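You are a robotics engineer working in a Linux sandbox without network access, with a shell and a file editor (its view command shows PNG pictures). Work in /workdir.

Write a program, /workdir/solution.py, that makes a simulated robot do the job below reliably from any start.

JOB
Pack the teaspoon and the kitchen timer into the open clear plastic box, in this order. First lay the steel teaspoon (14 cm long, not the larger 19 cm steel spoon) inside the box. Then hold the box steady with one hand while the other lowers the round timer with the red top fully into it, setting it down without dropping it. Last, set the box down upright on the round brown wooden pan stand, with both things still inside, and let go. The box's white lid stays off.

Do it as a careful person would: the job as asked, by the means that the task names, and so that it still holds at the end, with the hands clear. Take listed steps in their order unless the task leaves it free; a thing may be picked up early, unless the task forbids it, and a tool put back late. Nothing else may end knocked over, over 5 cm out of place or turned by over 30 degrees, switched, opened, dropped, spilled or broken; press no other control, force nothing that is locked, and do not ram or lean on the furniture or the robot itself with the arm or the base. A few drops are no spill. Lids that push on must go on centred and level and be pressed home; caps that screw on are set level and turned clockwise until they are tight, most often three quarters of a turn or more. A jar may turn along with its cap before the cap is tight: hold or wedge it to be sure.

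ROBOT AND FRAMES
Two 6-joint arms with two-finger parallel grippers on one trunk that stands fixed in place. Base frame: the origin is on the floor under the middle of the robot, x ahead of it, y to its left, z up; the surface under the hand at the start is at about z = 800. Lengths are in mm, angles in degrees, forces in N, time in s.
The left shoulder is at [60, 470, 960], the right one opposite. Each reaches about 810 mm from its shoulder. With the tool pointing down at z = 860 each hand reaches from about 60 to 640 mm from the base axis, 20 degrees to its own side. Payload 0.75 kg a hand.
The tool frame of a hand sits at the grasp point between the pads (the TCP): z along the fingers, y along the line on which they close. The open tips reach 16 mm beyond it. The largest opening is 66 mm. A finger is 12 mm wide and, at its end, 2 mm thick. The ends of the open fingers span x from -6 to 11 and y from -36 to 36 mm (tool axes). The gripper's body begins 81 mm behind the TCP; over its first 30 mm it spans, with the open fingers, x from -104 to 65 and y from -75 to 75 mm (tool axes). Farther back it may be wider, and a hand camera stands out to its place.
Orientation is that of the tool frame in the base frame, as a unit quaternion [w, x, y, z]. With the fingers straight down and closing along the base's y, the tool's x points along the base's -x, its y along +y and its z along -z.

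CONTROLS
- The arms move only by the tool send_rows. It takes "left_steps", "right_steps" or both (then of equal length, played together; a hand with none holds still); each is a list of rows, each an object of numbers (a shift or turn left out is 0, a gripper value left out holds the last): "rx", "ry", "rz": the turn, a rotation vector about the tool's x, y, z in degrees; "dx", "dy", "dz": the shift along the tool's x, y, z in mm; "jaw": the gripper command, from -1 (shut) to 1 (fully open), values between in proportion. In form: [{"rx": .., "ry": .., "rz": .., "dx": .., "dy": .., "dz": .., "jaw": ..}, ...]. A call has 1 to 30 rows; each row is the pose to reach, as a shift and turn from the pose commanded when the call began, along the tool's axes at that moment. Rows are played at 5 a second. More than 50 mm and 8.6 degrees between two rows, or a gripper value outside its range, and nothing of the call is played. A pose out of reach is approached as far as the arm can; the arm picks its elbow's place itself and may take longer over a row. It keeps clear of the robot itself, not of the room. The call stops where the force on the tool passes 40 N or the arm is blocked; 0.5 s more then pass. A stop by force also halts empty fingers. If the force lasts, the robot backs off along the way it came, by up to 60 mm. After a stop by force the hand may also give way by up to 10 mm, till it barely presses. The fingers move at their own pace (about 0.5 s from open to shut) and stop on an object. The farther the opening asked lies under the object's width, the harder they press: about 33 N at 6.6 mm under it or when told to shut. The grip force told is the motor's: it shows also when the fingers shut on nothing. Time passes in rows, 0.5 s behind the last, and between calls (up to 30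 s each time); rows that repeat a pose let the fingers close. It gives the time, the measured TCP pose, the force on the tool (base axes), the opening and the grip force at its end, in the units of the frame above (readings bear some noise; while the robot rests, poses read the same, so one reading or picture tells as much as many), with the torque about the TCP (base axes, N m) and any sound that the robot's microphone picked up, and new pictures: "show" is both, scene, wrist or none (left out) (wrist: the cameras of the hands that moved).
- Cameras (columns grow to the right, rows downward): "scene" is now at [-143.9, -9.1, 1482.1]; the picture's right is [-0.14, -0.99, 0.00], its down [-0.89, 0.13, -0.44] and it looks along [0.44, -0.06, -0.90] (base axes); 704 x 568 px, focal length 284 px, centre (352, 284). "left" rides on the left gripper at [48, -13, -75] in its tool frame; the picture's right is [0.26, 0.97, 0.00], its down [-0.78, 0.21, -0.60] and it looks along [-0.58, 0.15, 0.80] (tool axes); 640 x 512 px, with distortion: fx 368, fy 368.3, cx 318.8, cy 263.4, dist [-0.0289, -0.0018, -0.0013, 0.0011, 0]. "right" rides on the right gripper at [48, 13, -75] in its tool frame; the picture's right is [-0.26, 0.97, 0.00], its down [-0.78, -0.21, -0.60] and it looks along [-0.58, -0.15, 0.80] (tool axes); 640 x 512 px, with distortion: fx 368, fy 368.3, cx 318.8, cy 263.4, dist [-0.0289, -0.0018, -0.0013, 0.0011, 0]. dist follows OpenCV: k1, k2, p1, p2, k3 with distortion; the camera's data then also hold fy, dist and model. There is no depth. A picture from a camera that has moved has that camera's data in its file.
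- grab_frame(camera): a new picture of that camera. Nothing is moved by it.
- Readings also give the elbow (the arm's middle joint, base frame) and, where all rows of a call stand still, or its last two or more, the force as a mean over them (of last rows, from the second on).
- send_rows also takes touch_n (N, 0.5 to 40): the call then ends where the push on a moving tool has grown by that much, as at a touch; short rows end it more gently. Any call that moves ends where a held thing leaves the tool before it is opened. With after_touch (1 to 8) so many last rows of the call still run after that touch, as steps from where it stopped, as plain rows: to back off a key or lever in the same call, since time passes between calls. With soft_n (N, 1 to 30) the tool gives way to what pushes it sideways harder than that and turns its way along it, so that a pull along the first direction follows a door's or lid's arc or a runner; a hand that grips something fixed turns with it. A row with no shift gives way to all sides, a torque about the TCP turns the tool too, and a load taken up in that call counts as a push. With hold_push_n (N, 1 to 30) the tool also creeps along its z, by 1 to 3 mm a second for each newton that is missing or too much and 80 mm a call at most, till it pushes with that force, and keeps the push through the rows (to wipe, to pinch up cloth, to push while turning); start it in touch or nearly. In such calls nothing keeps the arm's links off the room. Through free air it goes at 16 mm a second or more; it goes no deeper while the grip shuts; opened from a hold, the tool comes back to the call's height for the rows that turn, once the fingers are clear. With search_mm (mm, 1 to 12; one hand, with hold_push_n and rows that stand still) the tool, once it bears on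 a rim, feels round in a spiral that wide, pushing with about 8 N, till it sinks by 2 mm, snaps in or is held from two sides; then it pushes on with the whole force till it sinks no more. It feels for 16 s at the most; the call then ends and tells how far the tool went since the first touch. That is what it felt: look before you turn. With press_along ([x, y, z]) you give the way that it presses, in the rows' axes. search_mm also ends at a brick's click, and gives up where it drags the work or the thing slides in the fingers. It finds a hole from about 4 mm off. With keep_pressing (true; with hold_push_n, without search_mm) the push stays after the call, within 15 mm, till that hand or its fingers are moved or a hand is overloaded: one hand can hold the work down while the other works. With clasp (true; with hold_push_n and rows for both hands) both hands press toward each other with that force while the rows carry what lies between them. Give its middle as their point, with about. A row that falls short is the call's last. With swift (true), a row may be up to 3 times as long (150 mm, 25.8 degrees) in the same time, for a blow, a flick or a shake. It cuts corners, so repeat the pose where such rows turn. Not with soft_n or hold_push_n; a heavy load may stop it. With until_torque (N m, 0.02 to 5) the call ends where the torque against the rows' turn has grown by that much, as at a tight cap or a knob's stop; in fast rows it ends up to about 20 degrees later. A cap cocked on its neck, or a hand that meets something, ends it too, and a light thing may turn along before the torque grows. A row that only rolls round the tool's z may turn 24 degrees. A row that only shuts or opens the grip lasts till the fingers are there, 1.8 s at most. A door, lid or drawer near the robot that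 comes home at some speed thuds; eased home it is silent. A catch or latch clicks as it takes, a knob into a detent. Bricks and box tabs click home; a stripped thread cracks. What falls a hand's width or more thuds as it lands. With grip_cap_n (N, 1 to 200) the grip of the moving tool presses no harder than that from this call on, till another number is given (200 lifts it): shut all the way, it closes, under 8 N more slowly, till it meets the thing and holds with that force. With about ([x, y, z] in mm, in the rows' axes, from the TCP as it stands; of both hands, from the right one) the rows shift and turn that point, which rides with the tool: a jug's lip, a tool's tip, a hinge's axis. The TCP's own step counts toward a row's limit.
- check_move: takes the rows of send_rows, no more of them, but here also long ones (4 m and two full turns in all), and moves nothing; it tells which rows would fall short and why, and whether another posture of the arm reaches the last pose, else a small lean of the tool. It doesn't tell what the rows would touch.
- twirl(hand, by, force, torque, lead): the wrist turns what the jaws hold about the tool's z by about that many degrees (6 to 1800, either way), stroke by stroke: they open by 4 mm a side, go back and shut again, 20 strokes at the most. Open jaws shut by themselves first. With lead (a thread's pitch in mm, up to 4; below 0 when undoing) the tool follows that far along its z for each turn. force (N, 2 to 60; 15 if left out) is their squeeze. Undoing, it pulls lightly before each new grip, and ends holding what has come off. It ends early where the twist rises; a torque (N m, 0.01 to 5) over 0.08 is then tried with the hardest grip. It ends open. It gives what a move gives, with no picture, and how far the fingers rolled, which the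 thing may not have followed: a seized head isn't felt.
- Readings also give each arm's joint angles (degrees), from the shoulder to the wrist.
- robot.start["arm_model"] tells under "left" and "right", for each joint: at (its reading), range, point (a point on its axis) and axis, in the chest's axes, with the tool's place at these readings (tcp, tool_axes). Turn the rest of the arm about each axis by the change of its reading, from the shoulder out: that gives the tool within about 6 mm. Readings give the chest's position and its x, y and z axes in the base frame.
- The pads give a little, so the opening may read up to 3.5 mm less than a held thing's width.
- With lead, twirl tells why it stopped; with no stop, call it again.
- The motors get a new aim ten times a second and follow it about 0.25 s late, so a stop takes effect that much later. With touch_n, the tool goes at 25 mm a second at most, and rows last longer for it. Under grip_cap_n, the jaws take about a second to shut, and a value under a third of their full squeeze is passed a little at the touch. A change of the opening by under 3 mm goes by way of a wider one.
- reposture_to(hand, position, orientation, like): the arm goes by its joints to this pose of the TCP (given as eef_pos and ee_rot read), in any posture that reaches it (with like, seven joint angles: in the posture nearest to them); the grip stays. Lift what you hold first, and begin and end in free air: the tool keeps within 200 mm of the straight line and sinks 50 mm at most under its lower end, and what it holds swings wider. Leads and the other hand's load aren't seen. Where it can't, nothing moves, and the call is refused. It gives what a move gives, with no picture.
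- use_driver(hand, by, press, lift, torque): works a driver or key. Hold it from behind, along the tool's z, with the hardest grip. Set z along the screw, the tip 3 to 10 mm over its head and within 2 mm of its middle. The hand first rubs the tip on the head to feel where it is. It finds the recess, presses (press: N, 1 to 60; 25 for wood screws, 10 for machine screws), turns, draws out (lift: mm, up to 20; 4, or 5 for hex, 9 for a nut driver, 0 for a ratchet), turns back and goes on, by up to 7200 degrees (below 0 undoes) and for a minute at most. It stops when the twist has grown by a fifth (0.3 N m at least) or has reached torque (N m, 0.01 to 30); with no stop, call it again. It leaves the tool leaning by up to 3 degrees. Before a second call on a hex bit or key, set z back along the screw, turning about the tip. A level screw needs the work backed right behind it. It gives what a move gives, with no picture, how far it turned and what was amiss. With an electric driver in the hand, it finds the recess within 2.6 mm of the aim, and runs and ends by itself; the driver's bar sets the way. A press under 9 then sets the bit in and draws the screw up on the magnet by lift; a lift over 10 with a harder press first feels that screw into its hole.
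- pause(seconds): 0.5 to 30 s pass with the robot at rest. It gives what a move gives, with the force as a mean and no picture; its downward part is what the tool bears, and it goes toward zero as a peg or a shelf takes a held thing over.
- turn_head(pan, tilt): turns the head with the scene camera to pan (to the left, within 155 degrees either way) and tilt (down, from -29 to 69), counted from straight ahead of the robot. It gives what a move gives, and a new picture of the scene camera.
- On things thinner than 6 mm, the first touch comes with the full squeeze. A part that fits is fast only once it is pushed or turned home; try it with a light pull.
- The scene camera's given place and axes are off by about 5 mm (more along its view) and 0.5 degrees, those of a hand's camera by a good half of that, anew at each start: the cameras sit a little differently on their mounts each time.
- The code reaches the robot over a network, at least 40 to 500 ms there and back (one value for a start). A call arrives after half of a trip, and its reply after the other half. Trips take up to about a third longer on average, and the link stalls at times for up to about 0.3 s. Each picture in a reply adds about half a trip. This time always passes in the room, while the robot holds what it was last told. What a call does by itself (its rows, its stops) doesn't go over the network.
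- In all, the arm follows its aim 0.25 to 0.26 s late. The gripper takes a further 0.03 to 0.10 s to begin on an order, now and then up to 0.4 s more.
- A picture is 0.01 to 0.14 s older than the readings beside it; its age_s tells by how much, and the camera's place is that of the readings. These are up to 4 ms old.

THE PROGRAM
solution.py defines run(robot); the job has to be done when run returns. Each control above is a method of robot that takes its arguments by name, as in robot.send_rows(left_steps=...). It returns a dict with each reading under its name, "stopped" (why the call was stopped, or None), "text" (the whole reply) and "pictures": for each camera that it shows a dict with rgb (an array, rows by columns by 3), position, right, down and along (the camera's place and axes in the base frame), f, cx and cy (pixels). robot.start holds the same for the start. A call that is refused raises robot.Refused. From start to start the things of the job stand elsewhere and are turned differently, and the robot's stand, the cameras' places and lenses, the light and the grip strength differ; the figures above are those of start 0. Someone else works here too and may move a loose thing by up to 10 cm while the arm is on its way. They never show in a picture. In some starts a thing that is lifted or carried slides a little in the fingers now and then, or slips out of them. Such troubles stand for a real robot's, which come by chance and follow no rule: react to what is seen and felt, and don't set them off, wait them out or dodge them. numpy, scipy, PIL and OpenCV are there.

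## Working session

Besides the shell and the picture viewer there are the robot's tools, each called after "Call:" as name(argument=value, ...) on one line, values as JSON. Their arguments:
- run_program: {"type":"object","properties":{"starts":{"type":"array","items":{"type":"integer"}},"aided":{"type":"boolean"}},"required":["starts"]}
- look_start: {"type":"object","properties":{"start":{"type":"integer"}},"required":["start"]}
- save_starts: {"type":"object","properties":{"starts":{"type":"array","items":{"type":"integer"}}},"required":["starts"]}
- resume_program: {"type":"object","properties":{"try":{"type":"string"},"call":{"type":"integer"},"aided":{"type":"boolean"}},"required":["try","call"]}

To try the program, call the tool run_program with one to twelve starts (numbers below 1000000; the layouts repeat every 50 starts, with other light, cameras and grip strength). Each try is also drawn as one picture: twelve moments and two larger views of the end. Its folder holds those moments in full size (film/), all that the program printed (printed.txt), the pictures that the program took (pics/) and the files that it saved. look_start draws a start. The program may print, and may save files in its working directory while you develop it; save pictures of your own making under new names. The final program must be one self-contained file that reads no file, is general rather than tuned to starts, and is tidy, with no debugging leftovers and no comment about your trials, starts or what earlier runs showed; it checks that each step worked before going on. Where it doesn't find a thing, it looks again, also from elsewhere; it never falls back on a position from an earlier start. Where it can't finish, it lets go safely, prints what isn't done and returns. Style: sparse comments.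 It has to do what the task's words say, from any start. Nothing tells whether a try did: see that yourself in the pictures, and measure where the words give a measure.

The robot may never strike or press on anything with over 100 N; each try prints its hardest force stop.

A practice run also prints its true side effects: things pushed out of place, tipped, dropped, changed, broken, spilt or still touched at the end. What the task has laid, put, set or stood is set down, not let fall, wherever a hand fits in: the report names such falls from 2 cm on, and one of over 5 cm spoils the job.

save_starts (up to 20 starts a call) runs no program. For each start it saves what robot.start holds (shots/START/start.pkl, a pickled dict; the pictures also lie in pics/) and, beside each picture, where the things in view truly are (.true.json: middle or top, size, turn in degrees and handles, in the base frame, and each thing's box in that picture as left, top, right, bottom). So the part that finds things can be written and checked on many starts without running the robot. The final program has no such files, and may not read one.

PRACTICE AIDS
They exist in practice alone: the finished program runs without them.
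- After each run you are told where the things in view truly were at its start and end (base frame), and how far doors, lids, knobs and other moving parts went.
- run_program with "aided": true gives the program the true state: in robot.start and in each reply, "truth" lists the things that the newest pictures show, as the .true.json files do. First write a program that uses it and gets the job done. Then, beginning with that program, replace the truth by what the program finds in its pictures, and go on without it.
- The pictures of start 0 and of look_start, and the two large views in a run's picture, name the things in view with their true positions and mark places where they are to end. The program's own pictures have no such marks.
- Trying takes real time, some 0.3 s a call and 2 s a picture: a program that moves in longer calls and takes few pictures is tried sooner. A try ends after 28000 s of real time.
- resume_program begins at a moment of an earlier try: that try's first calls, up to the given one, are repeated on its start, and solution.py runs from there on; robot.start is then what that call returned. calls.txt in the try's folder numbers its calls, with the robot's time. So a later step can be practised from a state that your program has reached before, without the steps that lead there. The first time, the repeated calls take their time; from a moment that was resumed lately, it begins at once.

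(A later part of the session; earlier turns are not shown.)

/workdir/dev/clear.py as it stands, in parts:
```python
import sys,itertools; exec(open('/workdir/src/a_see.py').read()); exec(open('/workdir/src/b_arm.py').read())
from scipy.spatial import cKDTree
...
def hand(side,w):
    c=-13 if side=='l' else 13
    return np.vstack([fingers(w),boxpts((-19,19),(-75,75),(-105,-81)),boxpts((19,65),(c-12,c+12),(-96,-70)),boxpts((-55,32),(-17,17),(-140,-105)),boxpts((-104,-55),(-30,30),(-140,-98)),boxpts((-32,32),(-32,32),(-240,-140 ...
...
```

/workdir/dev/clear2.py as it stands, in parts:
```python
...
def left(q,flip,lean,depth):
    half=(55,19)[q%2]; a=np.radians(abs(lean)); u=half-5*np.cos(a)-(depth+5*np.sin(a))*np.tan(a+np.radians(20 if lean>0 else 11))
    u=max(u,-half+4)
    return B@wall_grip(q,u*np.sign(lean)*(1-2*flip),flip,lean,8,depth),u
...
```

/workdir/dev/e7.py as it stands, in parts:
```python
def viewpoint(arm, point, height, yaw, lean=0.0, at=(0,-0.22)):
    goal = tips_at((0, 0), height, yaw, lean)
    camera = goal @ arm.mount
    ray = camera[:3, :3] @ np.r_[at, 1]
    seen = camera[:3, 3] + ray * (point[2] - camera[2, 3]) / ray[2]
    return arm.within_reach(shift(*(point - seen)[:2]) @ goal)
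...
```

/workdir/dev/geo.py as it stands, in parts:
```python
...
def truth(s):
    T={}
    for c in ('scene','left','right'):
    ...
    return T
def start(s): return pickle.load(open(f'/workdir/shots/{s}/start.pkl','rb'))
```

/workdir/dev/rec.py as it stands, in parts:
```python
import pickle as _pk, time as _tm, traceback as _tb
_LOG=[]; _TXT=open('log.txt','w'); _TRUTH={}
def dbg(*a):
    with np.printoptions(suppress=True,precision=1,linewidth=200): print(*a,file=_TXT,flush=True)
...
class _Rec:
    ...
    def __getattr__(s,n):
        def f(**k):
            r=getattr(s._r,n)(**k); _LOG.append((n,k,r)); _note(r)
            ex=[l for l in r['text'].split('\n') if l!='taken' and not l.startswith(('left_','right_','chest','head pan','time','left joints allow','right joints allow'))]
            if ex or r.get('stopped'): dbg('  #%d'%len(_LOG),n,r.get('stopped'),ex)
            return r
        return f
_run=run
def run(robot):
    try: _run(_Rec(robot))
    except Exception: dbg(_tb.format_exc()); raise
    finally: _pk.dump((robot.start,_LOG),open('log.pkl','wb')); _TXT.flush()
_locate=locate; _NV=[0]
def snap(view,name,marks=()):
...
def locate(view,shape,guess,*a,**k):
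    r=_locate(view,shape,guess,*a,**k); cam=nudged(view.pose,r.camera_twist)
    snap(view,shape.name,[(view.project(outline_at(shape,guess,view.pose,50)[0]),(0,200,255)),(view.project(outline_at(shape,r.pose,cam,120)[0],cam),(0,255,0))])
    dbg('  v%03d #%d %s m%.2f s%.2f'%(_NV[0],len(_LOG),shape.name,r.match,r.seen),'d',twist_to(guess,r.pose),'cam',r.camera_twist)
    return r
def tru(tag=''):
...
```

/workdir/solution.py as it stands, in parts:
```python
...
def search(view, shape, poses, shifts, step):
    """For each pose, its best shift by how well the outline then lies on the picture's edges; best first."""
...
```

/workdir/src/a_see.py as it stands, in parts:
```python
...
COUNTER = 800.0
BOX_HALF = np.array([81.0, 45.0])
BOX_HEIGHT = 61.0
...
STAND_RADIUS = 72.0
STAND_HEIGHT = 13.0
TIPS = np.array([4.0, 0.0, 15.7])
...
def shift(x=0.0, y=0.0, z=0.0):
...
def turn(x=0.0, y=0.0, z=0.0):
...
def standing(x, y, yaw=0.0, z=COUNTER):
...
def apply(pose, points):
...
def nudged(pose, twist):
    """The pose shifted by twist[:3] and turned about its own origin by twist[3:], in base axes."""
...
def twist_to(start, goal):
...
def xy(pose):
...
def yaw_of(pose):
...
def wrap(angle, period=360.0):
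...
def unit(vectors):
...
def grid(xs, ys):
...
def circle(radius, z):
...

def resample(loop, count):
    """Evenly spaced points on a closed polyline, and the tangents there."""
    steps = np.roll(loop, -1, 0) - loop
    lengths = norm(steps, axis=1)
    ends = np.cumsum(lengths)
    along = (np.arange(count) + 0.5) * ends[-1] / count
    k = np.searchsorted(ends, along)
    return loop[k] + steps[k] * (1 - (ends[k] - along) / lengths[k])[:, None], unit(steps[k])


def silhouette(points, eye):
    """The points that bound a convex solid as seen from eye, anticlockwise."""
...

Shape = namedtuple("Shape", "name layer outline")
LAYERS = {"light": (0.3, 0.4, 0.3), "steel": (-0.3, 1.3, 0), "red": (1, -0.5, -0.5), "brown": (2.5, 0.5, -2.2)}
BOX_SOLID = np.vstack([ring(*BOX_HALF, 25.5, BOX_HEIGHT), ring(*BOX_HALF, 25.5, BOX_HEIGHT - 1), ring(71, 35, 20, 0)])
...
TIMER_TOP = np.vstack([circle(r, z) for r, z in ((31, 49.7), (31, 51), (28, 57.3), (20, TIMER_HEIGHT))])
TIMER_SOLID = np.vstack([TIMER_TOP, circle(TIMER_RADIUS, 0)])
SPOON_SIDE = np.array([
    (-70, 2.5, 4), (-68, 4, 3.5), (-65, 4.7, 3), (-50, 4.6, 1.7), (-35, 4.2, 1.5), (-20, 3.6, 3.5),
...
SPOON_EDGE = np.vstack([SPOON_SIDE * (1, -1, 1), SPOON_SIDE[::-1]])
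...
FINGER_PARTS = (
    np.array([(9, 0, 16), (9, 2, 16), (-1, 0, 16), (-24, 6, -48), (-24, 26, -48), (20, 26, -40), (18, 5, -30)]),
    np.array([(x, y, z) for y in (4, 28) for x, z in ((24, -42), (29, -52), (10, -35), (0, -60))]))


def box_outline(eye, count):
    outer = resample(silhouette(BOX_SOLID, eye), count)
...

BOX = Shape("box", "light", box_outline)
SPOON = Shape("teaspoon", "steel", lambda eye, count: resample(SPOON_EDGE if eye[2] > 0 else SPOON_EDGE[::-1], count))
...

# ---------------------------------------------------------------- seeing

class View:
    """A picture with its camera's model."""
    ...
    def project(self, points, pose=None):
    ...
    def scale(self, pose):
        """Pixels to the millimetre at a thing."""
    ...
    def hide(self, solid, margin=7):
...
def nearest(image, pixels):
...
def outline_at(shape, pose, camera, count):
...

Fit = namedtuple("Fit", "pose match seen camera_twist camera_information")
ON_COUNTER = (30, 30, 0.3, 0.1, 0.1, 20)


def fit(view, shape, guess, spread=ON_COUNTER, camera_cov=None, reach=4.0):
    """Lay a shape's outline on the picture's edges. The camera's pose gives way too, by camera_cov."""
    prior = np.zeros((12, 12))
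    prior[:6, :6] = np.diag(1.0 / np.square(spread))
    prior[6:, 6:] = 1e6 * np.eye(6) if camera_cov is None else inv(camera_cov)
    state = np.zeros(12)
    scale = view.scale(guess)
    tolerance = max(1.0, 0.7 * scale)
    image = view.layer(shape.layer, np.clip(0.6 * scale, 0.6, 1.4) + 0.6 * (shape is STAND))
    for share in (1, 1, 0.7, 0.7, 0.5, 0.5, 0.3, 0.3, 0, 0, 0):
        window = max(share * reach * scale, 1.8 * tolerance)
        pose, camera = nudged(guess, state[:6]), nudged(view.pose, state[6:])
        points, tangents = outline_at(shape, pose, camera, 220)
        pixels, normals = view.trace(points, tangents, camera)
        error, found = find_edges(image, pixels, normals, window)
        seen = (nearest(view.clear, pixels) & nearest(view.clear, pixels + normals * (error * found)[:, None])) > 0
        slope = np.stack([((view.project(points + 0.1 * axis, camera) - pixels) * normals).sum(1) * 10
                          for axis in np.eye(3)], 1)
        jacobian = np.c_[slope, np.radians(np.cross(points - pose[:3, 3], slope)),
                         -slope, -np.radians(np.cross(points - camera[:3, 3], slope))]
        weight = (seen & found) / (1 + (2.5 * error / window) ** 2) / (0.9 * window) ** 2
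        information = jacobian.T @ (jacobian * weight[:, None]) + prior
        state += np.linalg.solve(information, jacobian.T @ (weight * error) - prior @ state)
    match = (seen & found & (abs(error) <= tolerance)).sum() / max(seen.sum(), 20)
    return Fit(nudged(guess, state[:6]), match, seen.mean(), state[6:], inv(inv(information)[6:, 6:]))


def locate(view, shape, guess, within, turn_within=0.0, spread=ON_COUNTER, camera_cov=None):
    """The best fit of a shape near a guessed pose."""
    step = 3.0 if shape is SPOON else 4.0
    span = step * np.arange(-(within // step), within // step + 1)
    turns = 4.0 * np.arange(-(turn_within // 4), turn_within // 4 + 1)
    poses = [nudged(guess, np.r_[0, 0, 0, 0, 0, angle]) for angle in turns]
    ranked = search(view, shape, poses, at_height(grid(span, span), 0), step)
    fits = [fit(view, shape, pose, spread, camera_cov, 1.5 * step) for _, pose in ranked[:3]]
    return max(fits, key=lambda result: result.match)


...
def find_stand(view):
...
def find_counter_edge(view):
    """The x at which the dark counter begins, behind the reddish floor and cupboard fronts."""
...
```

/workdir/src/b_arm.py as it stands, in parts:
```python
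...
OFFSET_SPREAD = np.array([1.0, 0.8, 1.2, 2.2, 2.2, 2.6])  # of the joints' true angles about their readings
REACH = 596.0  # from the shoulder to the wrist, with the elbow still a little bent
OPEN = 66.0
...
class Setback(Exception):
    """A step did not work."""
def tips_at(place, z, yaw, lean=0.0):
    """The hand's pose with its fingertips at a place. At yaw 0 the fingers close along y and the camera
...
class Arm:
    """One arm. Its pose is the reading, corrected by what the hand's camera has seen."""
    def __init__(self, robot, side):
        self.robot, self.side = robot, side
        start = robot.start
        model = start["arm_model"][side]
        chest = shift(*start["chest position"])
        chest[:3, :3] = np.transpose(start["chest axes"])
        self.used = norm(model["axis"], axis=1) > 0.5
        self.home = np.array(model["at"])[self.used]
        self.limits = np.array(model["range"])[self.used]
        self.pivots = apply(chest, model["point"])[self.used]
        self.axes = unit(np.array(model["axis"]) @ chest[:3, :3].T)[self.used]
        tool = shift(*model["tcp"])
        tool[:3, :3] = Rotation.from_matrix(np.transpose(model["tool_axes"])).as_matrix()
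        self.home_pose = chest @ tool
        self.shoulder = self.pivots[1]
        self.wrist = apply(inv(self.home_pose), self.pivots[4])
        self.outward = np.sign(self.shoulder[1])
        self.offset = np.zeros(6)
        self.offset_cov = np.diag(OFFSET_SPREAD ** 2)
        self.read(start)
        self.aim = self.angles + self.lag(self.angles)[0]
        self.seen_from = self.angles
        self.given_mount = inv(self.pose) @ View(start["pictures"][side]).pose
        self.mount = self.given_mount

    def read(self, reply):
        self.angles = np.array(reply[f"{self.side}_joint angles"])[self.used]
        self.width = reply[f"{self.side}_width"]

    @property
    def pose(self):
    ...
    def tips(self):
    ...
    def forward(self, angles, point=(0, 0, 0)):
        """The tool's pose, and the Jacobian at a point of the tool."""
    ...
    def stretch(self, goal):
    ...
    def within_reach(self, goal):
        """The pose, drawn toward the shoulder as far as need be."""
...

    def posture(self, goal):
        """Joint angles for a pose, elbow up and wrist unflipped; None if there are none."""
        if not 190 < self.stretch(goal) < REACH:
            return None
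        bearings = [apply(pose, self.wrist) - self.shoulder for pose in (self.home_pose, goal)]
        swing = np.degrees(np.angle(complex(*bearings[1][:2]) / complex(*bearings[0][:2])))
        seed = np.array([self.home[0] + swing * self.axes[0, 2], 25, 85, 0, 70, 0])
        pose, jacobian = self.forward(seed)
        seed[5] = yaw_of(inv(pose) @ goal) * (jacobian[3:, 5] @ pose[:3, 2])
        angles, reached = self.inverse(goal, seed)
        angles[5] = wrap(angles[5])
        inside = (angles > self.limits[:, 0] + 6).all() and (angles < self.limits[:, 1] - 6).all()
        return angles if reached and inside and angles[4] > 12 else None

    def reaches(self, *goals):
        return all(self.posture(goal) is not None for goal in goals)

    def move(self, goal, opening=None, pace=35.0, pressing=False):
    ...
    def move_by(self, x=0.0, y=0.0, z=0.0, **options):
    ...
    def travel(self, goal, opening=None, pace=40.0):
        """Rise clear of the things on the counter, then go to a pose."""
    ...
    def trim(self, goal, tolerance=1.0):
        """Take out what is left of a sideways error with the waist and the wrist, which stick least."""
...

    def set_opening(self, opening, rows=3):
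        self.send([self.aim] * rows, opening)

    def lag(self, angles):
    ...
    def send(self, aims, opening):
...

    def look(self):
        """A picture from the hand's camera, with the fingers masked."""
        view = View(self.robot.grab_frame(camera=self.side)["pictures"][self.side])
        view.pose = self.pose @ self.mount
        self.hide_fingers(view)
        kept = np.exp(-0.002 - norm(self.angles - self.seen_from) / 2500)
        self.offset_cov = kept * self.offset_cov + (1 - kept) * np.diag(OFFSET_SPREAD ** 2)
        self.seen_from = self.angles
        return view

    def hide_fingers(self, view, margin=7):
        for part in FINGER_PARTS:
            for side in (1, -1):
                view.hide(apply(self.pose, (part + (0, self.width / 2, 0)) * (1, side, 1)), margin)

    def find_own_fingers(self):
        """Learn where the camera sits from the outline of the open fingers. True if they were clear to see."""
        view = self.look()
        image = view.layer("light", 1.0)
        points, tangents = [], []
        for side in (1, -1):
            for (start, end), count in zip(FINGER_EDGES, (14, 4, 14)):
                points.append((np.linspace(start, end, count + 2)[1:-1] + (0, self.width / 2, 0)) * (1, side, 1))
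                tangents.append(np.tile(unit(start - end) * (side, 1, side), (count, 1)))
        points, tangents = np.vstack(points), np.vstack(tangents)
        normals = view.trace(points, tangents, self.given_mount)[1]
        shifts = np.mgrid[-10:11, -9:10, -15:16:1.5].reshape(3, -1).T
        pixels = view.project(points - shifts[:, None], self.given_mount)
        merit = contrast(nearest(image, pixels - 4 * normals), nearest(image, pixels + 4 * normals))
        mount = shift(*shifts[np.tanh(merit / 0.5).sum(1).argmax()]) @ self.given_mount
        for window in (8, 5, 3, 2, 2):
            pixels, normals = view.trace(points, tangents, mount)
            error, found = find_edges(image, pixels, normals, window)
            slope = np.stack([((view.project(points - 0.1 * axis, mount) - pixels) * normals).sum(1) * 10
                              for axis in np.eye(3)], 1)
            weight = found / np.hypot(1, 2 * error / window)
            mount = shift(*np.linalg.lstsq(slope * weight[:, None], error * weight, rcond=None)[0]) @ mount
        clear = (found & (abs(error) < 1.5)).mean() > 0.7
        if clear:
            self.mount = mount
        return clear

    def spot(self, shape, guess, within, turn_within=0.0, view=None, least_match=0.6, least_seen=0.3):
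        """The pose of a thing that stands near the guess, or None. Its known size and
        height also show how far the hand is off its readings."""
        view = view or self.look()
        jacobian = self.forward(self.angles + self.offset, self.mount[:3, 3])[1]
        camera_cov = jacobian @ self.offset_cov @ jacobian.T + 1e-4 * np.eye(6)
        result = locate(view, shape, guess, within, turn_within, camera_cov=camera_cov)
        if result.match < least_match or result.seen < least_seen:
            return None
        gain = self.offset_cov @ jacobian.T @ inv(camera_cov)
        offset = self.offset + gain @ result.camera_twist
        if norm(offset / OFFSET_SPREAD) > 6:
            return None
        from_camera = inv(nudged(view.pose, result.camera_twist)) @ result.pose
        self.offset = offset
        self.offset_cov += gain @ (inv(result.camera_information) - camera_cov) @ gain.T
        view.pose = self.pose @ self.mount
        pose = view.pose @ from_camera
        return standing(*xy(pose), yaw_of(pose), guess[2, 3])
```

```bash
cd /workdir && python3 - <<'E'
s=open('src/a_see.py').read()
def rep(a,b,n=1):
    global s
    assert s.count(a)==n,(a,s.count(a)); s=s.replace(a,b)
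rep('''def resample(loop, count):''','''def block(xs, ys, zs):
    return np.array([(x, y, z) for x in xs for y in ys for z in zs], float)


def resample(loop, count):''')
rep('''"name layer outline")''','''"name layer outline solid")''')
rep('''(10, -35), (0, -60))]))
''','''(10, -35), (0, -60))]))
HAND_PARTS = (block((-19, 19), (-75, 75), (-105, -81)), block((-20, 65), (-30, 30), (-96, -65)),
              block((-104, 32), (-30, 30), (-140, -98)), block((-32, 32), (-32, 32), (-240, -140)))
''')
i=s.index('BOX = Shape('); j=s.index('# ---------------------------------------------------------------- seeing')
s=s[:i].rstrip('\n')+'''


def spoon_outline(eye, count):
    return resample(SPOON_EDGE if eye[2] > 0 else SPOON_EDGE[::-1], count)


def timer_outline(eye, count):
    return resample(silhouette(TIMER_TOP, eye), count)


def stand_outline(eye, count):
    return resample(STAND_FACE, count)


BOX = Shape("box", "light", box_outline, BOX_SOLID)
SPOON = Shape("teaspoon", "steel", spoon_outline, SPOON_EDGE)
TIMER = Shape("timer", "red", timer_outline, TIMER_SOLID)
STAND = Shape("pan stand", "brown", stand_outline, STAND_FACE)


'''+s[j:]
rep('''SPOON_SIDE = np.array([''','''STAND_FACE = circle(STAND_RADIUS - 1, STAND_HEIGHT)
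SPOON_SIDE = np.array([''')
rep('''Shape = namedtuple("Shape", "name layer outline solid")
''','''class Shape:
    def __init__(self, name, layer, outline, solid):
        self.name, self.layer, self.outline, self.solid = name, layer, outline, solid


''')
rep('''Fit = namedtuple("Fit", "pose match seen camera_twist camera_information")
ON_COUNTER = (30, 30, 0.3, 0.1, 0.1, 20)
''','''def firmness(tangents, weights):
    """How well a part of an outline fixes the thing's place in the weakest direction; 1 for all of it."""
    level = tangents[:, :2]
    return np.linalg.eigvalsh(level.T @ (level * weights[:, None]))[0] / np.linalg.eigvalsh(level.T @ level)[0]


Fit = namedtuple("Fit", "pose match seen firm camera_twist camera_information")
ON_COUNTER = (30, 30, 0.3, 0.1, 0.1, 20)
NEARLY_LEVEL = (30, 30, 1.5, 1.0, 1.0, 20)
ANY_WAY = (30, 30, 8, 6, 6, 20)
''')
rep('''    match = (seen & found & (abs(error) <= tolerance)).sum() / max(seen.sum(), 20)
    return Fit(nudged(guess, state[:6]), match, seen.mean(), state[6:], inv(inv(information)[6:, 6:]))
''','''    matched = seen & found & (abs(error) <= tolerance)
    return Fit(nudged(guess, state[:6]), matched.sum() / max(seen.sum(), 20), firmness(tangents, seen),
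               firmness(tangents, matched), state[6:], inv(inv(information)[6:, 6:]))
''')
rep('''    return max(fits, key=lambda result: result.match)''','''    return max(fits, key=lambda result: result.match + 0.5 * result.firm)''')
open('src/a_see.py','w').write(s)

s=open('src/b_arm.py').read()
rep('''        self.given_mount = inv(self.pose) @ View(start["pictures"][side]).pose
        self.mount = self.given_mount
''','''        self.picture = start["pictures"][side]
        self.mount = self.given_mount = inv(self.pose) @ View(self.picture).pose
        self.from_head = np.eye(4)  # from places as the head's camera sees them to places as this hand finds them
        self.load, self.held = None, None  # the shape in the fingers and its pose in the hand
''')
rep('''        self.width = reply[f"{self.side}_width"]
''','''        self.width = reply[f"{self.side}_width"]
        self.elbow = np.array(reply[f"{self.side}_elbow"])
''')
rep('''    def posture(self, goal):''','''    def posture(self, goal, margin=0.0):''')
rep('''self.stretch(goal) < REACH:''','''self.stretch(goal) < REACH - margin:''')
rep('''        angles[5] = wrap(angles[5])
        inside = (angles > self.limits[:, 0] + 6).all() and (angles < self.limits[:, 1] - 6).all()
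        return angles if reached and inside and angles[4] > 12 else None

    def reaches(self, *goals):
        return all(self.posture(goal) is not None for goal in goals)
''','''        readings = wrap(angles - self.offset)
        room = min((readings - self.limits[:, 0]).min(), (self.limits[:, 1] - readings).min())
        return readings + self.offset if reached and room > 2 + margin / 4 and angles[4] > 12 else None

    def reaches(self, goal, margin=0.0):
        return all(self.posture(shift(z=rise) @ goal, margin) is not None for rise in (0, 70))

    def choose(self, pose, grips):
        """The first grip on a thing that the arm reaches with room to spare, or else at all."""
        for margin in (20, 6):
            for grip in grips:
                if self.reaches(pose @ grip, margin):
                    return grip
        raise Setback(f"the {self.side} hand cannot reach there")
''')
rep('''    def set_opening(self, opening, rows=3):
        self.send([self.aim] * rows, opening)
''','''    def lower(self, goal, pace=7.0):
        """Ease down to a pose where the hand or its load may touch; gives how much too high it stays."""
        self.move(goal, pace=pace, pressing=True)
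        return self.tips[2] - apply(goal, TIPS)[2]

    def set_opening(self, *openings):
        for opening in openings:
            self.send([self.aim] * (3 if opening == openings[-1] else 1), opening)
''')
i=s.index('    def look(self):'); j=s.index('    def find_own_fingers')
s=s[:i]+'''    def look(self):
        self.picture = self.robot.grab_frame(camera=self.side)["pictures"][self.side]
        kept = np.exp(-0.002 - norm(self.angles - self.seen_from) / 2500)
        self.offset_cov = kept * self.offset_cov + (1 - kept) * np.diag(OFFSET_SPREAD ** 2)
        self.seen_from = self.angles
        return self.view()

    def view(self, masked=True):
        """The newest picture of the hand's camera, with the fingers and their load masked."""
        view = View(self.picture)
        view.pose = self.pose @ self.mount
        if masked:
            self.hide_fingers(view, self.pose)
            if self.load:
                view.hide(apply(self.pose @ self.held, self.load.solid))
        return view

    def hide_fingers(self, view, pose, margin=7):
        for part in FINGER_PARTS:
            for side in (1, -1):
                view.hide(apply(pose, (part + (0, self.width / 2, 0)) * (1, side, 1)), margin)

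    def hide_from_head(self, view):
        pose = inv(self.from_head) @ self.pose
        self.hide_fingers(view, pose, 4)
        for part in HAND_PARTS:
            view.hide(apply(pose, part), 5)
        joint = block(*[(-28, 28)] * 3)
        view.hide(np.vstack([joint + apply(pose, self.wrist), joint + self.elbow]), 5)

'''+s[j:]
i=s.index('    def spot(')
s=s[:i]+'''    def viewpoint(self, shape, pose, near, span=100):
        """The hand's pose, level with near, from which most of a thing shows."""
        view = self.view()
        room = cv2.distanceTransform(view.clear, cv2.DIST_L2, 3)

        def merit(goal):
            view.pose = goal @ self.mount
            points, tangents = outline_at(shape, pose, view.pose, 48)
            shown = (nearest(room, view.project(points)) / (20 * view.scale(pose))).clip(0, 1)
            return firmness(tangents, shown) - norm(xy(goal) - xy(near)) / 800

        steps = np.arange(-span, span + 1, 20)
        goals = [self.within_reach(shift(*step) @ near) for step in grid(steps, steps)]
        for goal in sorted(goals, key=merit, reverse=True):
            if self.posture(goal) is not None:
                return goal
        raise Setback(f"the {self.side} hand cannot get a view of the {shape.name}")

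    def spot(self, shape, guess, within, turn_within=0.0, spread=ON_COUNTER, view=None):
        """The pose of a thing that stands near the guess. Its known size and
        height also show how far the hand is off its readings."""
        view = view or self.look()
        jacobian = self.forward(self.angles + self.offset, self.mount[:3, 3])[1]
        camera_cov = jacobian @ self.offset_cov @ jacobian.T + 1e-4 * np.eye(6)
        result = locate(view, shape, guess, within, turn_within, spread, camera_cov)
        gain = self.offset_cov @ jacobian.T @ inv(camera_cov)
        offset = self.offset + gain @ result.camera_twist
        if result.match < 0.5 or result.firm < max(0.4 * result.seen, 0.06) or norm(offset / OFFSET_SPREAD) > 6:
            raise Setback(f"the {shape.name} is not where it was")
        from_camera = inv(nudged(view.pose, result.camera_twist)) @ result.pose
        self.offset = offset
        self.offset_cov += gain @ (inv(result.camera_information) - camera_cov) @ gain.T
        return self.pose @ self.mount @ from_camera
'''
open('src/b_arm.py','w').write(s)
E
cat > src/c_job.py <<'E'


# ---------------------------------------------------------------- grips and places
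# The box's own x points to the end where the spoon's bowl lies. For the timer that end is turned to the left.

def wall_grip(side, along, yaw, lean, depth):
    """The hand's pose in the box's frame as it pinches one of the sloping long walls."""
    return shift(along, 37.8 * side, BOX_HEIGHT - depth) @ turn(x=-10 * side) @ tips_at((0, 0), 0, yaw, lean)


def timer_grip(yaw):
    """On the timer's body, under the dial."""
    return tips_at((0, 0), 26, yaw, -22)


def spoon_grips(arm, spoon):
    """On the raised neck, with the bowl in the camera's view; askew or tipped where the reach calls for it."""
    across = np.cross((0, 0, 1), unit(apply(inv(spoon), arm.shoulder) * (1, 1, 0)))
    return [shift(5, 0, 2) @ turn(*(tip * across)) @ tips_at((0, 0), 0, 180 + skew)
            for tip in (0, 8, 16) for skew in (0, 12, -12)]


def gap_to_box(box, points):
    """The least distance, seen from above, from the box's rim to any of the points."""
    beyond = abs(apply(inv(box), points)[:, :2]) - (BOX_HALF - 25)
    return (norm(np.maximum(beyond, 0), axis=1) + np.minimum(beyond.max(1), 0)).min() - 25


def raised_to(goal, z):
    return shift(z=z - apply(goal, TIPS)[2]) @ goal


BOX_FLOOR = 4.0
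SPOON_RESTS = standing(0, 2, -10, BOX_FLOOR), standing(0, -2, 10, BOX_FLOOR)
SPOON_GRIP = tips_at((5, 0), 2, 180)
TIMER_REST = standing(-24, 0, -76, 12)  # on the spoon's handle, with room for a finger behind it
STEADYING_GRIP = wall_grip(-1, 23, 0, 32, 17)  # leans away from the hand that brings the timer
CARRYING_GRIPS = [wall_grip(side, 0, yaw, lean, 25) for lean in (0, -15, 15, -30, 30) for side in (1, -1) for yaw in (0, 180)]
WIDTHS = {SPOON: (1.5, 12), TIMER: (54, 64), BOX: (1.5, 8)}
RELEASES = {SPOON: (13,), TIMER: (60, OPEN), BOX: (3, 6.5, 10, 24)}


# ---------------------------------------------------------------- the job

class Job:
    def __init__(self, robot):
        self.robot = robot
        self.left, self.right = self.arms = Arm(robot, "left"), Arm(robot, "right")
        self.places = {}  # as the head's camera sees them
        self.packed = set()
        self.edge = None

    def get_ready(self):
        for arm in self.arms:
            for yaw in (-15, 15, -40):
                arm.move(tips_at((400, 240 * arm.outward), COUNTER + 270, yaw * arm.outward, -50), OPEN)
                if arm.find_own_fingers():
                    break
            self.park(arm)
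        self.robot.turn_head(pan=0, tilt=55)

    def park(self, arm):
        goal = tips_at((310, 350 * arm.outward), COUNTER + 190, 0)
        if norm(twist_to(arm.pose, goal)) > 25:
            arm.travel(goal, None if arm.load else OPEN)

    def head_view(self):
        view = View(self.robot.grab_frame(camera="scene")["pictures"]["scene"])
        for arm in self.arms:
            arm.hide_from_head(view)
        return view

    def survey(self):
        for arm in self.arms[::-1]:
            self.park(arm)
        view = self.head_view()
        self.edge = self.edge or find_counter_edge(view)
        for shape, finder in ((BOX, find_box), (STAND, find_stand), (TIMER, find_timer), (SPOON, find_spoon)):
            result = None if shape in self.packed else finder(view)
            if result:
                self.note(shape, result.pose)
            elif shape not in self.packed and shape not in self.places:
                raise Setback(f"the {shape.name} is not to be seen")

    def note(self, shape, pose):
        yaw = yaw_of(pose) if shape in (BOX, SPOON) else 0.0
        if shape is BOX:
            bowl_end = yaw_of(self.places[BOX]) if SPOON in self.packed else 85
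            yaw = bowl_end + wrap(yaw - bowl_end, 180)
        self.places[shape] = standing(*xy(pose), yaw)

    def sight(self, arm, shape, grip, height, span=100, spread=ON_COUNTER):
        """Find a thing with a hand's camera, from near the place where the hand is to work on it."""
        guess = arm.from_head @ self.places[shape]
        arm.travel(arm.viewpoint(shape, guess, raised_to(guess @ grip, COUNTER + height), span))
        pose = arm.spot(shape, guess, 40, 0 if shape is TIMER else 12, spread)
        arm.from_head = shift(*(xy(pose) - xy(self.places[shape])))
        return pose

    def close_on(self, arm, shape, pose):
        arm.set_opening(*((19, 15, 11, 7.5, 4, 0) if shape is BOX else (0,)))
        arm.load, arm.held = shape, inv(arm.pose) @ pose
        self.feel_load(arm)

    def feel_load(self, arm):
        shape = arm.load
        if not WIDTHS[shape][0] < arm.width < WIDTHS[shape][1]:
            arm.load = None
            raise Setback(f"the {shape.name} is not properly in the fingers")

    def examine_load(self, arm):
        """Measure how the spoon or the timer lies in the fingers."""
        arm.look()
        view = arm.view(masked=False)
        if arm.load is TIMER:
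            arm.hide_fingers(view, arm.pose)
        result = locate(view, arm.load, arm.pose @ arm.held, 6, 0, (5, 5, 4, 5, 5, 4))
        if result.match > 0.5:
            arm.held = inv(arm.pose) @ result.pose

    def release(self, arm):
        arm.set_opening(*RELEASES[arm.load])
        arm.load = None
        arm.move_by(z=COUNTER + 95 - arm.tips[2], pace=14)

    def obstacles(self):
        return {shape: apply(pose, shape.solid) for shape, pose in self.places.items()
                if shape is not BOX and shape not in self.packed}

    # the spoon

    def spoon_plan(self, box, margin):
        """An arm that reaches both the spoon and the box, and the spoon's place in the box."""
        spoon = self.places[SPOON]
        for rest in SPOON_RESTS:
            for arm in sorted(self.arms, key=lambda arm: arm.stretch(spoon @ SPOON_GRIP)):
                nearer = all(arm.stretch(spoon @ SPOON_GRIP) <= other.stretch(spoon @ SPOON_GRIP) for other in self.arms)
                easy = arm.stretch(arm.from_head @ spoon @ SPOON_GRIP) < REACH - 30
                if (nearer or easy) and arm.reaches(arm.from_head @ box @ rest @ SPOON_GRIP, margin):
                    return arm, rest
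        return None

    def take_spoon(self, arm):
        guess = arm.from_head @ self.places[SPOON]
        spoon = self.sight(arm, SPOON, arm.choose(guess, spoon_grips(arm, guess)), 100)
        grip = arm.choose(spoon, spoon_grips(arm, spoon))
        arm.move(shift(z=72) @ spoon @ grip, 32)
        arm.move(shift(z=20) @ spoon @ grip, pace=18)
        spoon = arm.spot(SPOON, spoon, 9, 4)
        arm.trim(spoon @ grip, 2)
        if arm.lower(spoon @ grip) > 3:
            arm.lower(spoon @ grip)
        self.close_on(arm, SPOON, spoon)
        arm.move_by(z=22, pace=10)
        self.examine_load(arm)

    def lay_spoon(self, arm, rest):
        box = self.sight(arm, BOX, rest @ inv(arm.held), 130)
        self.examine_load(arm)
        goal = box @ rest @ inv(arm.held)
        arm.move(shift(z=78) @ goal, pace=25)
        arm.move(shift(z=63) @ goal, pace=10)
        arm.trim(goal)
        self.examine_load(arm)
        arm.move(shift(z=22) @ goal, pace=10)
        arm.trim(goal)
        arm.lower(goal)
        self.examine_load(arm)
        self.feel_load(arm)
        self.release(arm)
        self.packed.add(SPOON)

    # the box

    def ready_for_timer(self, box, margin):
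        timer = self.places[TIMER]
        return (abs(wrap(yaw_of(box) - 85)) < 28 - margin / 3
                and apply(inv(box), timer[:3, 3])[0] < -50 - margin
                and gap_to_box(box, apply(timer, TIMER_SOLID)) > margin - 10
                and self.left.reaches(self.left.from_head @ box @ STEADYING_GRIP, margin)
                and self.right.reaches(self.right.from_head @ box @ TIMER_REST @ timer_grip(0), margin))

    def box_moves(self):
        """Ways to bring the box where both hands can work on it: an arm, its grip and the new place."""
        box, obstacles = self.places[BOX], self.obstacles()
        goals = [standing(*place, yaw) for place in grid(self.edge + np.arange(70, 220, 15), range(-105, 106, 15))
                 for yaw in (85, 72, 98)]

        def cost(goal):
            crowding = sum(max(0, 60 - gap_to_box(goal, points)) for points in obstacles.values())
            return (norm(xy(goal) - (320, -10)) + 0.5 * norm(xy(goal) - xy(box))
                    + 2 * abs(yaw_of(goal) - 85) + 2 * crowding)

        for goal in sorted(goals, key=cost):
            if any(gap_to_box(goal, points) < (32 if shape is SPOON else 15) for shape, points in obstacles.items()):
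                continue
            way = [gap_to_box(nudged(box, share * twist_to(box, goal)), obstacles[TIMER]) for share in np.linspace(0, 1, 9)]
            if min(way) < min(15, way[0] - 1) or not self.ready_for_timer(goal, 38):
                continue
            if SPOON not in self.packed and not self.spoon_plan(goal, 40):
                continue
            for grip in CARRYING_GRIPS:
                if norm(apply(box @ grip, TIPS)[:2] - xy(self.places[TIMER])) < 65:
                    continue
                for arm in self.arms[::-1]:
                    ends = [arm.posture(arm.from_head @ pose @ grip, 35) for pose in (box, goal)]
                    if all(end is not None for end in ends) and abs(ends[1][5] - ends[0][5]) < 175:
                        yield arm, grip, goal

    def take_box(self, arm, grip):
        box = self.sight(arm, BOX, grip, 125)
        arm.move(raised_to(box @ grip, box[2, 3] + BOX_HEIGHT + 22))
        box = arm.spot(BOX, box, 12, 4)
        arm.set_opening(26)
        arm.move(box @ grip, pace=12)
        arm.trim(box @ grip, 1.5)
        self.close_on(arm, BOX, box)

    def carry(self, arm, place, lift):
        """Move the load low over the counter, set it down and let go."""
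        goal = place @ inv(arm.held)
        arm.move_by(z=lift, pace=9)
        arm.move(shift(z=lift - 3) @ goal, pace=20)
        if arm.lower(goal) > 3:
            arm.lower(goal)
        self.release(arm)

    def shift_box(self):
        move = next(self.box_moves(), None)
        if move is None:
            raise Setback("there is no room to work on the box")
        arm, grip, goal = move
        self.take_box(arm, grip)
        self.carry(arm, arm.from_head @ goal, 25)
        self.places[BOX] = goal

    # the timer

    def take_timer(self):
        arm = self.right
        guess = arm.from_head @ self.places[TIMER]
        fingers = block((-20, 20), (-58, -33, 33, 58), (-25,))
        grips = [timer_grip(15 + turned) for turned in (0, 20, -20, 40, -40, 60, -60, 80)]
        grips.sort(key=lambda grip: -min(gap_to_box(self.places[BOX], apply(self.places[TIMER] @ grip, fingers)), 12))
        timer = self.sight(arm, TIMER, arm.choose(guess, grips), 115, 20)
        grip = arm.choose(timer, grips)
        for rise, pace in ((50, 25), (29, 8)):
            goal = standing(*xy(timer)) @ grip
            arm.move(shift(z=rise) @ goal, pace=pace)
            timer = arm.spot(TIMER, standing(*xy(timer)), 8)
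            arm.trim(standing(*xy(timer)) @ grip, 0.8)
        timer = standing(*xy(timer))
        if arm.lower(timer @ grip) > 8:
            raise Setback("the fingers did not get round the timer")
        self.close_on(arm, TIMER, timer @ grip @ inv(timer_grip(0)))
        arm.move_by(z=20, pace=10)

    def lower_timer(self):
        arm = self.right
        box = self.sight(arm, BOX, shift(-35, 20) @ TIMER_REST @ timer_grip(0), 125, 0, NEARLY_LEVEL)
        self.take_timer()
        goal = box @ TIMER_REST @ inv(arm.held)
        away = xy(arm.pose @ arm.held) - xy(box @ TIMER_REST)
        if norm(away) > 150:
            arm.move(shift(*(115 * unit(away)), 6) @ goal, pace=25)
        arm.move(raised_to(arm.pose, apply(goal, TIPS)[2] + 68), pace=16)
        arm.move(shift(z=64) @ goal, pace=20)
        self.examine_load(arm)
        box = arm.spot(BOX, box, 8, 0, (4, 4, 1.5, 1, 1, 2), arm.view())
        goal = box @ TIMER_REST @ inv(arm.held)
        arm.move(shift(z=53) @ goal, pace=8)
        arm.trim(goal, 1.5)
        arm.move(shift(z=20) @ goal, pace=10)
        arm.trim(goal)
        arm.lower(goal, 5)
        self.feel_load(arm)
        self.release(arm)
        self.packed.add(TIMER)
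        arm.move(shift(*(-70 * box[:2, 0]), 20) @ arm.pose)
        self.park(arm)

    # the stand

    def deliver(self):
        arm = self.left
        result = find_stand(self.head_view())
        if result:
            self.note(STAND, result.pose)
        box = arm.pose @ arm.held
        place = standing(*xy(arm.from_head @ self.places[STAND]), yaw_of(box), COUNTER + STAND_HEIGHT)
        arm.held = inv(shift(0, -38, 44) @ turn(x=4) @ shift(0, 38, -44) @ inv(arm.held))
        goal = place @ inv(arm.held)
        arm.move(shift(z=42) @ box @ inv(arm.held), pace=8)
        arm.move(shift(z=22) @ goal, pace=20)
        view = self.head_view()
        box = locate(view, BOX, inv(arm.from_head) @ arm.pose @ arm.held, 20, 4, (30, 30, 1, 3, 3, 5))
        view.hide(apply(box.pose, BOX_SOLID), 3)
        stand = locate(view, STAND, self.places[STAND], 20)
        if arm.lower(goal, 5) > 3:
            arm.lower(goal, 5)
        self.release(arm)
        self.park(arm)

    def advance(self):
        """Take the next step. True once all is done."""
        self.survey()
        box = self.places[BOX]
        if SPOON not in self.packed:
            plan = self.spoon_plan(box, 25)
            if plan:
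                self.take_spoon(plan[0])
                self.lay_spoon(*plan)
            else:
                self.shift_box()
        elif TIMER not in self.packed:
            if self.ready_for_timer(box, 22):
                self.take_box(self.left, STEADYING_GRIP)
                self.lower_timer()
                self.deliver()
                return True
            self.shift_box()
        return False


def run(robot):
    job = Job(robot)
    job.get_ready()
    for _ in range(8):
        try:
            if job.advance():
                return
        except Setback as setback:
            print(setback)
            if any(arm.load for arm in job.arms) or TIMER in job.packed:
                return
E
python3 - <<'E'
s=open('/workdir/dev/rec.py').read()
s=s.replace("m%.2f s%.2f'%(_NV[0],len(_LOG),shape.name,r.match,r.seen)","m%.2f s%.2f f%.2f'%(_NV[0],len(_LOG),shape.name,r.match,r.seen,r.firm)")
s=s.replace("    return r\ndef tru","    _FITS.append((_NV[0],len(_LOG),shape.name,view.pose.copy(),np.packbits(view.clear),guess,a,k,tuple(r)))\n    return r\ndef tru")
s=s.replace("_LOG=[];","_LOG=[]; _FITS=[];").replace("_TXT.flush()\n_locate","_pk.dump(_FITS,open('fits.pkl','wb')); _TXT.flush()\n_locate")
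s+='''
def _wrap(cls,name,after=None,before=None):
    f=getattr(cls,name)
    def g(s,*a,**k):
        if before: before(s,*a,**k)
        r=f(s,*a,**k)
        if after: after(s,*a,**k)
        return r
    setattr(cls,name,g)
_wrap(Arm,'move',lambda s,g,*a,**k: dbg('  #%d %s move to'%(len(_LOG),s.side[0]),apply(g,TIPS).round(),'err',s.tips-apply(g,TIPS),'P' if k.get('pressing') else ''))
_wrap(Arm,'trim',lambda s,g,*a,**k: dbg('  #%d trim err'%len(_LOG),(s.tips-apply(g,TIPS))[:2]))
_wrap(Arm,'set_opening',lambda s,*a: tru('%s jaw %s w %.1f'%(s.side[0],a[-1],s.width)),lambda s,*a: tru('   before'))
_wrap(Setback,'__init__',lambda s,*a: (dbg('SETBACK',*a),tru()))
for _n in [n for n in vars(Job) if n.startswith(('take_','lay_','shift_','lower_','deliver','survey','let_','put_','look_','stand_'))]:
    _wrap(Job,_n,None,lambda s,*a,_n=_n,**k: dbg('==',_n,'#%d'%len(_LOG),*[x.side for x in a if isinstance(x,Arm)]))
_wrap(Job,'survey',lambda s,*a,**k: (dbg('  places',*['%s %s %d'%(k.name,p[:3,3].round(),yaw_of(p)) for k,p in s.places.items()],'edge',s.edge),tru()))
'''
open('/workdir/dev/rec.py','w').write(s)
E
cat > dev/build.sh <<'E'
cd /workdir; cat src/a_see.py src/b_arm.py src/c_job.py dev/rec.py > solution.py; python3 -c "exec(open('/workdir/src/a_see.py').read()+open('/workdir/src/b_arm.py').read()+open('/workdir/src/c_job.py').read())"
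E
cat > dev/tplan.py <<'E'
import sys,time; sys.path.insert(0,'/workdir/dev')
for f in ('a_see','b_arm','c_job'): exec(open('/workdir/src/%s.py'%f).read())
import geo
class Rb: pass
for n in range(40):
    r=Rb(); r.start=geo.start(n); t=geo.truth(n); t=t if isinstance(t,dict) else {x['name']:x for x in t}
    j=Job(r); j.edge=find_counter_edge(View(r.start['pictures']['scene'])); t0=time.time()
    for sh,nm in ((BOX,'food box'),(SPOON,'teaspoon'),(TIMER,'kitchen timer'),(STAND,'wooden pan stand')): j.note(sh,standing(*t[nm]['centre'][:2],t[nm]['yaw']))
    o=[]
    def stage():
        m=next(j.box_moves(),None)
        if m is None: o.append('NOROOM'); return
        o.append('stage %s (%d,%d,%d)'%(m[0].side[0],*xy(m[2]),yaw_of(m[2]))); j.places[BOX]=m[2]
    if not j.spoon_plan(j.places[BOX],25): stage()
    p=j.spoon_plan(j.places[BOX],25); o.append('spoon %s %d'%(p[0].side[0],yaw_of(p[1])) if p else 'NOSPOON'); j.packed.add(SPOON)
    if not j.ready_for_timer(j.places[BOX],22): stage()
    print(n,int(j.edge),*o,'%.1fs'%(time.time()-t0),end=' | ' if n%2==0 else '\n')
E
sh dev/build.sh; python3 dev/tplan.py
```

```text
0 221 NOROOM NOSPOON stage r (321,-15,85) 0.1s | 1 215 spoon l -9 stage r (330,0,85) 0.0s
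2 235 NOROOM NOSPOON stage r (320,-15,85) 0.6s | 3 263 stage r (333,15,85) spoon l -9 0.2s
4 217 spoon l -9 stage l (317,0,85) 0.0s | 5 225 NOROOM NOSPOON stage r (325,-15,85) 0.6s
6 223 spoon l -9 stage r (338,30,85) 0.0s | 7 229 stage r (329,0,85) spoon l -9 0.1s
8 263 NOROOM NOSPOON stage r (333,-15,85) 0.4s | 9 229 spoon l -9 stage r (314,-15,85) 0.0s
10 269 stage l (354,15,72) spoon l -9 0.4s | 11 221 NOROOM NOSPOON stage r (321,-15,85) 0.4s
12 215 stage r (300,-15,98) spoon l -9 0.1s | 13 231 NOROOM NOSPOON stage l (331,-15,85) 0.6s
14 231 NOROOM NOSPOON stage l (391,-15,85) 0.3s | 15 223 spoon l -9 0.0s
16 225 stage l (295,-15,85) spoon l -9 0.1s | 17 213 NOROOM NOSPOON stage r (328,-15,85) 0.2s
18 267 stage r (337,15,85) spoon l -9 0.1s | 19 221 NOROOM NOSPOON stage r (321,-15,85) 0.2s
20 225 spoon l -9 stage l (340,15,85) 0.0s | 21 223 stage r (353,15,72) spoon l -9 0.5s
22 223 NOROOM NOSPOON stage r (323,-15,85) 0.4s | 23 261 spoon r -9 stage r (331,-15,85) 0.0s
24 225 spoon l -9 stage r (325,0,85) 0.0s | 25 235 stage r (305,0,85) spoon l -9 0.1s
26 215 stage l (345,15,85) spoon l -9 0.2s | 27 265 NOROOM NOSPOON stage r (335,-15,85) 0.3s
28 241 NOROOM NOSPOON stage r (326,-15,85) 0.6s | 29 219 NOROOM NOSPOON stage r (319,-30,85) 0.1s
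30 221 spoon l -9 stage r (321,0,85) 0.0s | 31 259 stage r (329,0,85) spoon l -9 0.1s
32 257 spoon r -9 stage r (327,-15,85) 0.1s | 33 217 spoon l -9 0.0s
34 259 NOROOM NOSPOON stage r (329,-15,85) 0.2s | 35 275 NOROOM NOSPOON 0.3s
36 229 NOROOM NOSPOON stage r (314,-15,85) 0.3s | 37 259 NOROOM NOSPOON stage r (329,-15,85) 0.3s
38 217 NOROOM NOSPOON stage r (317,-15,85) 0.1s | 39 227 stage r (372,30,72) spoon l -9 0.4s
```

```bash
cd /workdir && cat > dev/ed.py <<'E'
class Ed:
    def __init__(s,f): s.f='/workdir/src/'+f+'.py'; s.s=open(s.f).read()
    def rep(s,a,b,n=1):
        assert s.s.count(a)==n,(a,s.s.count(a)); s.s=s.s.replace(a,b); s.save()
    def span(s,name):
        import re
        m=re.search(r'^( *)def %s\('%name,s.s,re.M); ind=m.group(1); i=m.start()
        n=re.search(r'\n\n+(?= {0,%d}\S)'%len(ind),s.s[i:]); return i,(i+n.start() if n else len(s.s.rstrip('\n')))
    def fn(s,name,text):
        i,j=s.span(name); s.s=s.s[:i]+text.strip('\n')+s.s[j:]; s.save()
    def after(s,name,text):
        i,j=s.span(name); t=text.strip('\n'); s.s=s.s[:j]+('\n\n' if t[0]==' ' else '\n\n\n')+t+s.s[j:]; s.save()
    def drop(s,name):
        i,j=s.span(name); s.s=s.s[:i].rstrip('\n')+s.s[j:]; s.save()
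    def save(s): open(s.f,'w').write(s.s)
E
cd dev && python3 - <<'E'
from ed import Ed
c=Ed('c_job')
c.fn('spoon_grips','''
def spoon_grip(lean, skew=0.0):
    """On the raised neck, with the bowl in the camera's view."""
    return tips_at((5, 0), 2 + abs(lean) / 14, 180 + skew, lean)


def spoon_grips(arm, spoon, lean):
    """That grip, then askew or tipped toward the shoulder for where the reach calls for it."""
    across = np.cross((0, 0, 1), unit(apply(inv(spoon), arm.shoulder) * (1, 1, 0)))
    return [turn(*(tip * across)) @ spoon_grip(lean, skew) for tip in (0, 8, 16) for skew in (0, 12, -12)]
''')
c.rep("SPOON_GRIP = tips_at((5, 0), 2, 180)\n","")
c.fn('spoon_plan','''
    def spoon_pickups(self):
        """The arms that can take the spoon, each with the lean of its hand."""
        spoon = self.places[SPOON]
        ways = [(arm, lean) for lean in (0, -14, 14) for arm in self.arms]
        stretches = [arm.stretch(arm.from_head @ spoon @ spoon_grip(lean)) for arm, lean in ways]
        return [way for way, stretch in zip(ways, stretches) if stretch <= max(REACH - 10, min(stretches))]

    def spoon_plan(self, box, margin):
        """A way to take the spoon that also reaches into the box, and the spoon's place in it."""
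        for rest in SPOON_RESTS:
            for arm, lean in self.spoon_pickups():
                if arm.reaches(arm.from_head @ box @ rest @ spoon_grip(lean), margin):
                    return arm, lean, rest
        return None
''')
c.rep("def take_spoon(self, arm):","def take_spoon(self, arm, lean):")
c.rep("spoon_grips(arm, guess))","spoon_grips(arm, guess, lean))"); c.rep("spoon_grips(arm, spoon))","spoon_grips(arm, spoon, lean))")
c.rep('''                self.take_spoon(plan[0])
                self.lay_spoon(*plan)
''','''                arm, lean, rest = plan
                self.take_spoon(arm, lean)
                self.lay_spoon(arm, rest)
''')
c.rep("self.spoon_plan(goal, 40)","self.spoon_plan(goal, 36)"); c.rep("self.spoon_plan(box, 25)","self.spoon_plan(box, 20)")
E
cd ..; sed -i 's/,25)/,20)/g' dev/tplan.py; sh dev/build.sh; python3 dev/tplan.py
```

```text
Traceback (most recent call last):
  File "/workdir/dev/tplan.py", line 15, in <module>
    p=j.spoon_plan(j.places[BOX],20); o.append('spoon %s %d'%(p[0].side[0],yaw_of(p[1])) if p else 'NOSPOON'); j.packed.add(SPOON)
                                                                           ~~~~~~^^^^^^
  File "<string>", line 64, in yaw_of
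TypeError: 'int' object is not subscriptable
```

```bash
cd /workdir; sed -i 's/yaw_of(p\[1\])/p[1]/' dev/tplan.py; python3 dev/tplan.py | sed 's/ [0-9.]*s / /; s/ [0-9.]*s$//'
```

```text
0 221 spoon r 14 stage r (321,-15,85) | 1 215 spoon l 0 stage r (330,0,85)
2 235 stage r (350,-45,85) spoon l -14 | 3 263 spoon l -14
4 217 spoon l 0 stage l (317,0,85) | 5 225 stage r (325,-45,85) spoon l -14
6 223 spoon l 0 stage r (338,30,85) | 7 229 stage r (329,-15,85) spoon l 0
8 263 stage r (333,-45,85) spoon l -14 | 9 229 spoon l 0 stage r (314,-15,85)
10 269 stage l (339,-30,85) spoon l -14 | 11 221 stage r (291,-75,85) spoon l -14
12 215 spoon l -14 stage r (315,0,85) | 13 231 spoon l 0 stage l (331,-15,85)
14 231 spoon l 14 stage l (391,-15,85) | 15 223 spoon l 0
16 225 spoon l 14 stage l (325,0,85) | 17 213 spoon r 0 stage r (328,-15,85)
18 267 stage r (337,-15,85) spoon l 0 | 19 221 stage r (291,-75,98) spoon l -14
20 225 spoon l 0 stage l (340,15,85) | 21 223 spoon l -14
22 223 spoon r 0 stage r (323,-15,85) | 23 261 spoon r 0 stage r (331,-15,85)
24 225 spoon l 0 stage r (325,0,85) | 25 235 spoon l -14
26 215 spoon r 0 stage l (330,-15,85) | 27 265 spoon r -14 stage r (335,-15,85)
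28 241 spoon l -14 stage r (326,-15,85) | 29 219 spoon r 0 stage r (319,-30,85)
30 221 spoon l 0 stage r (321,0,85) | 31 259 spoon l -14 stage r (329,0,85)
32 257 spoon r 0 stage r (327,-15,85) | 33 217 spoon l 0
34 259 stage r (329,-60,98) spoon l -14 | 35 275 NOROOM NOSPOON
36 229 stage r (314,-60,85) spoon l -14 | 37 259 NOROOM NOSPOON stage r (329,-15,85)
38 217 spoon r 0 stage r (317,-15,85) | 39 227 spoon l -14 stage r (327,-15,85)
```

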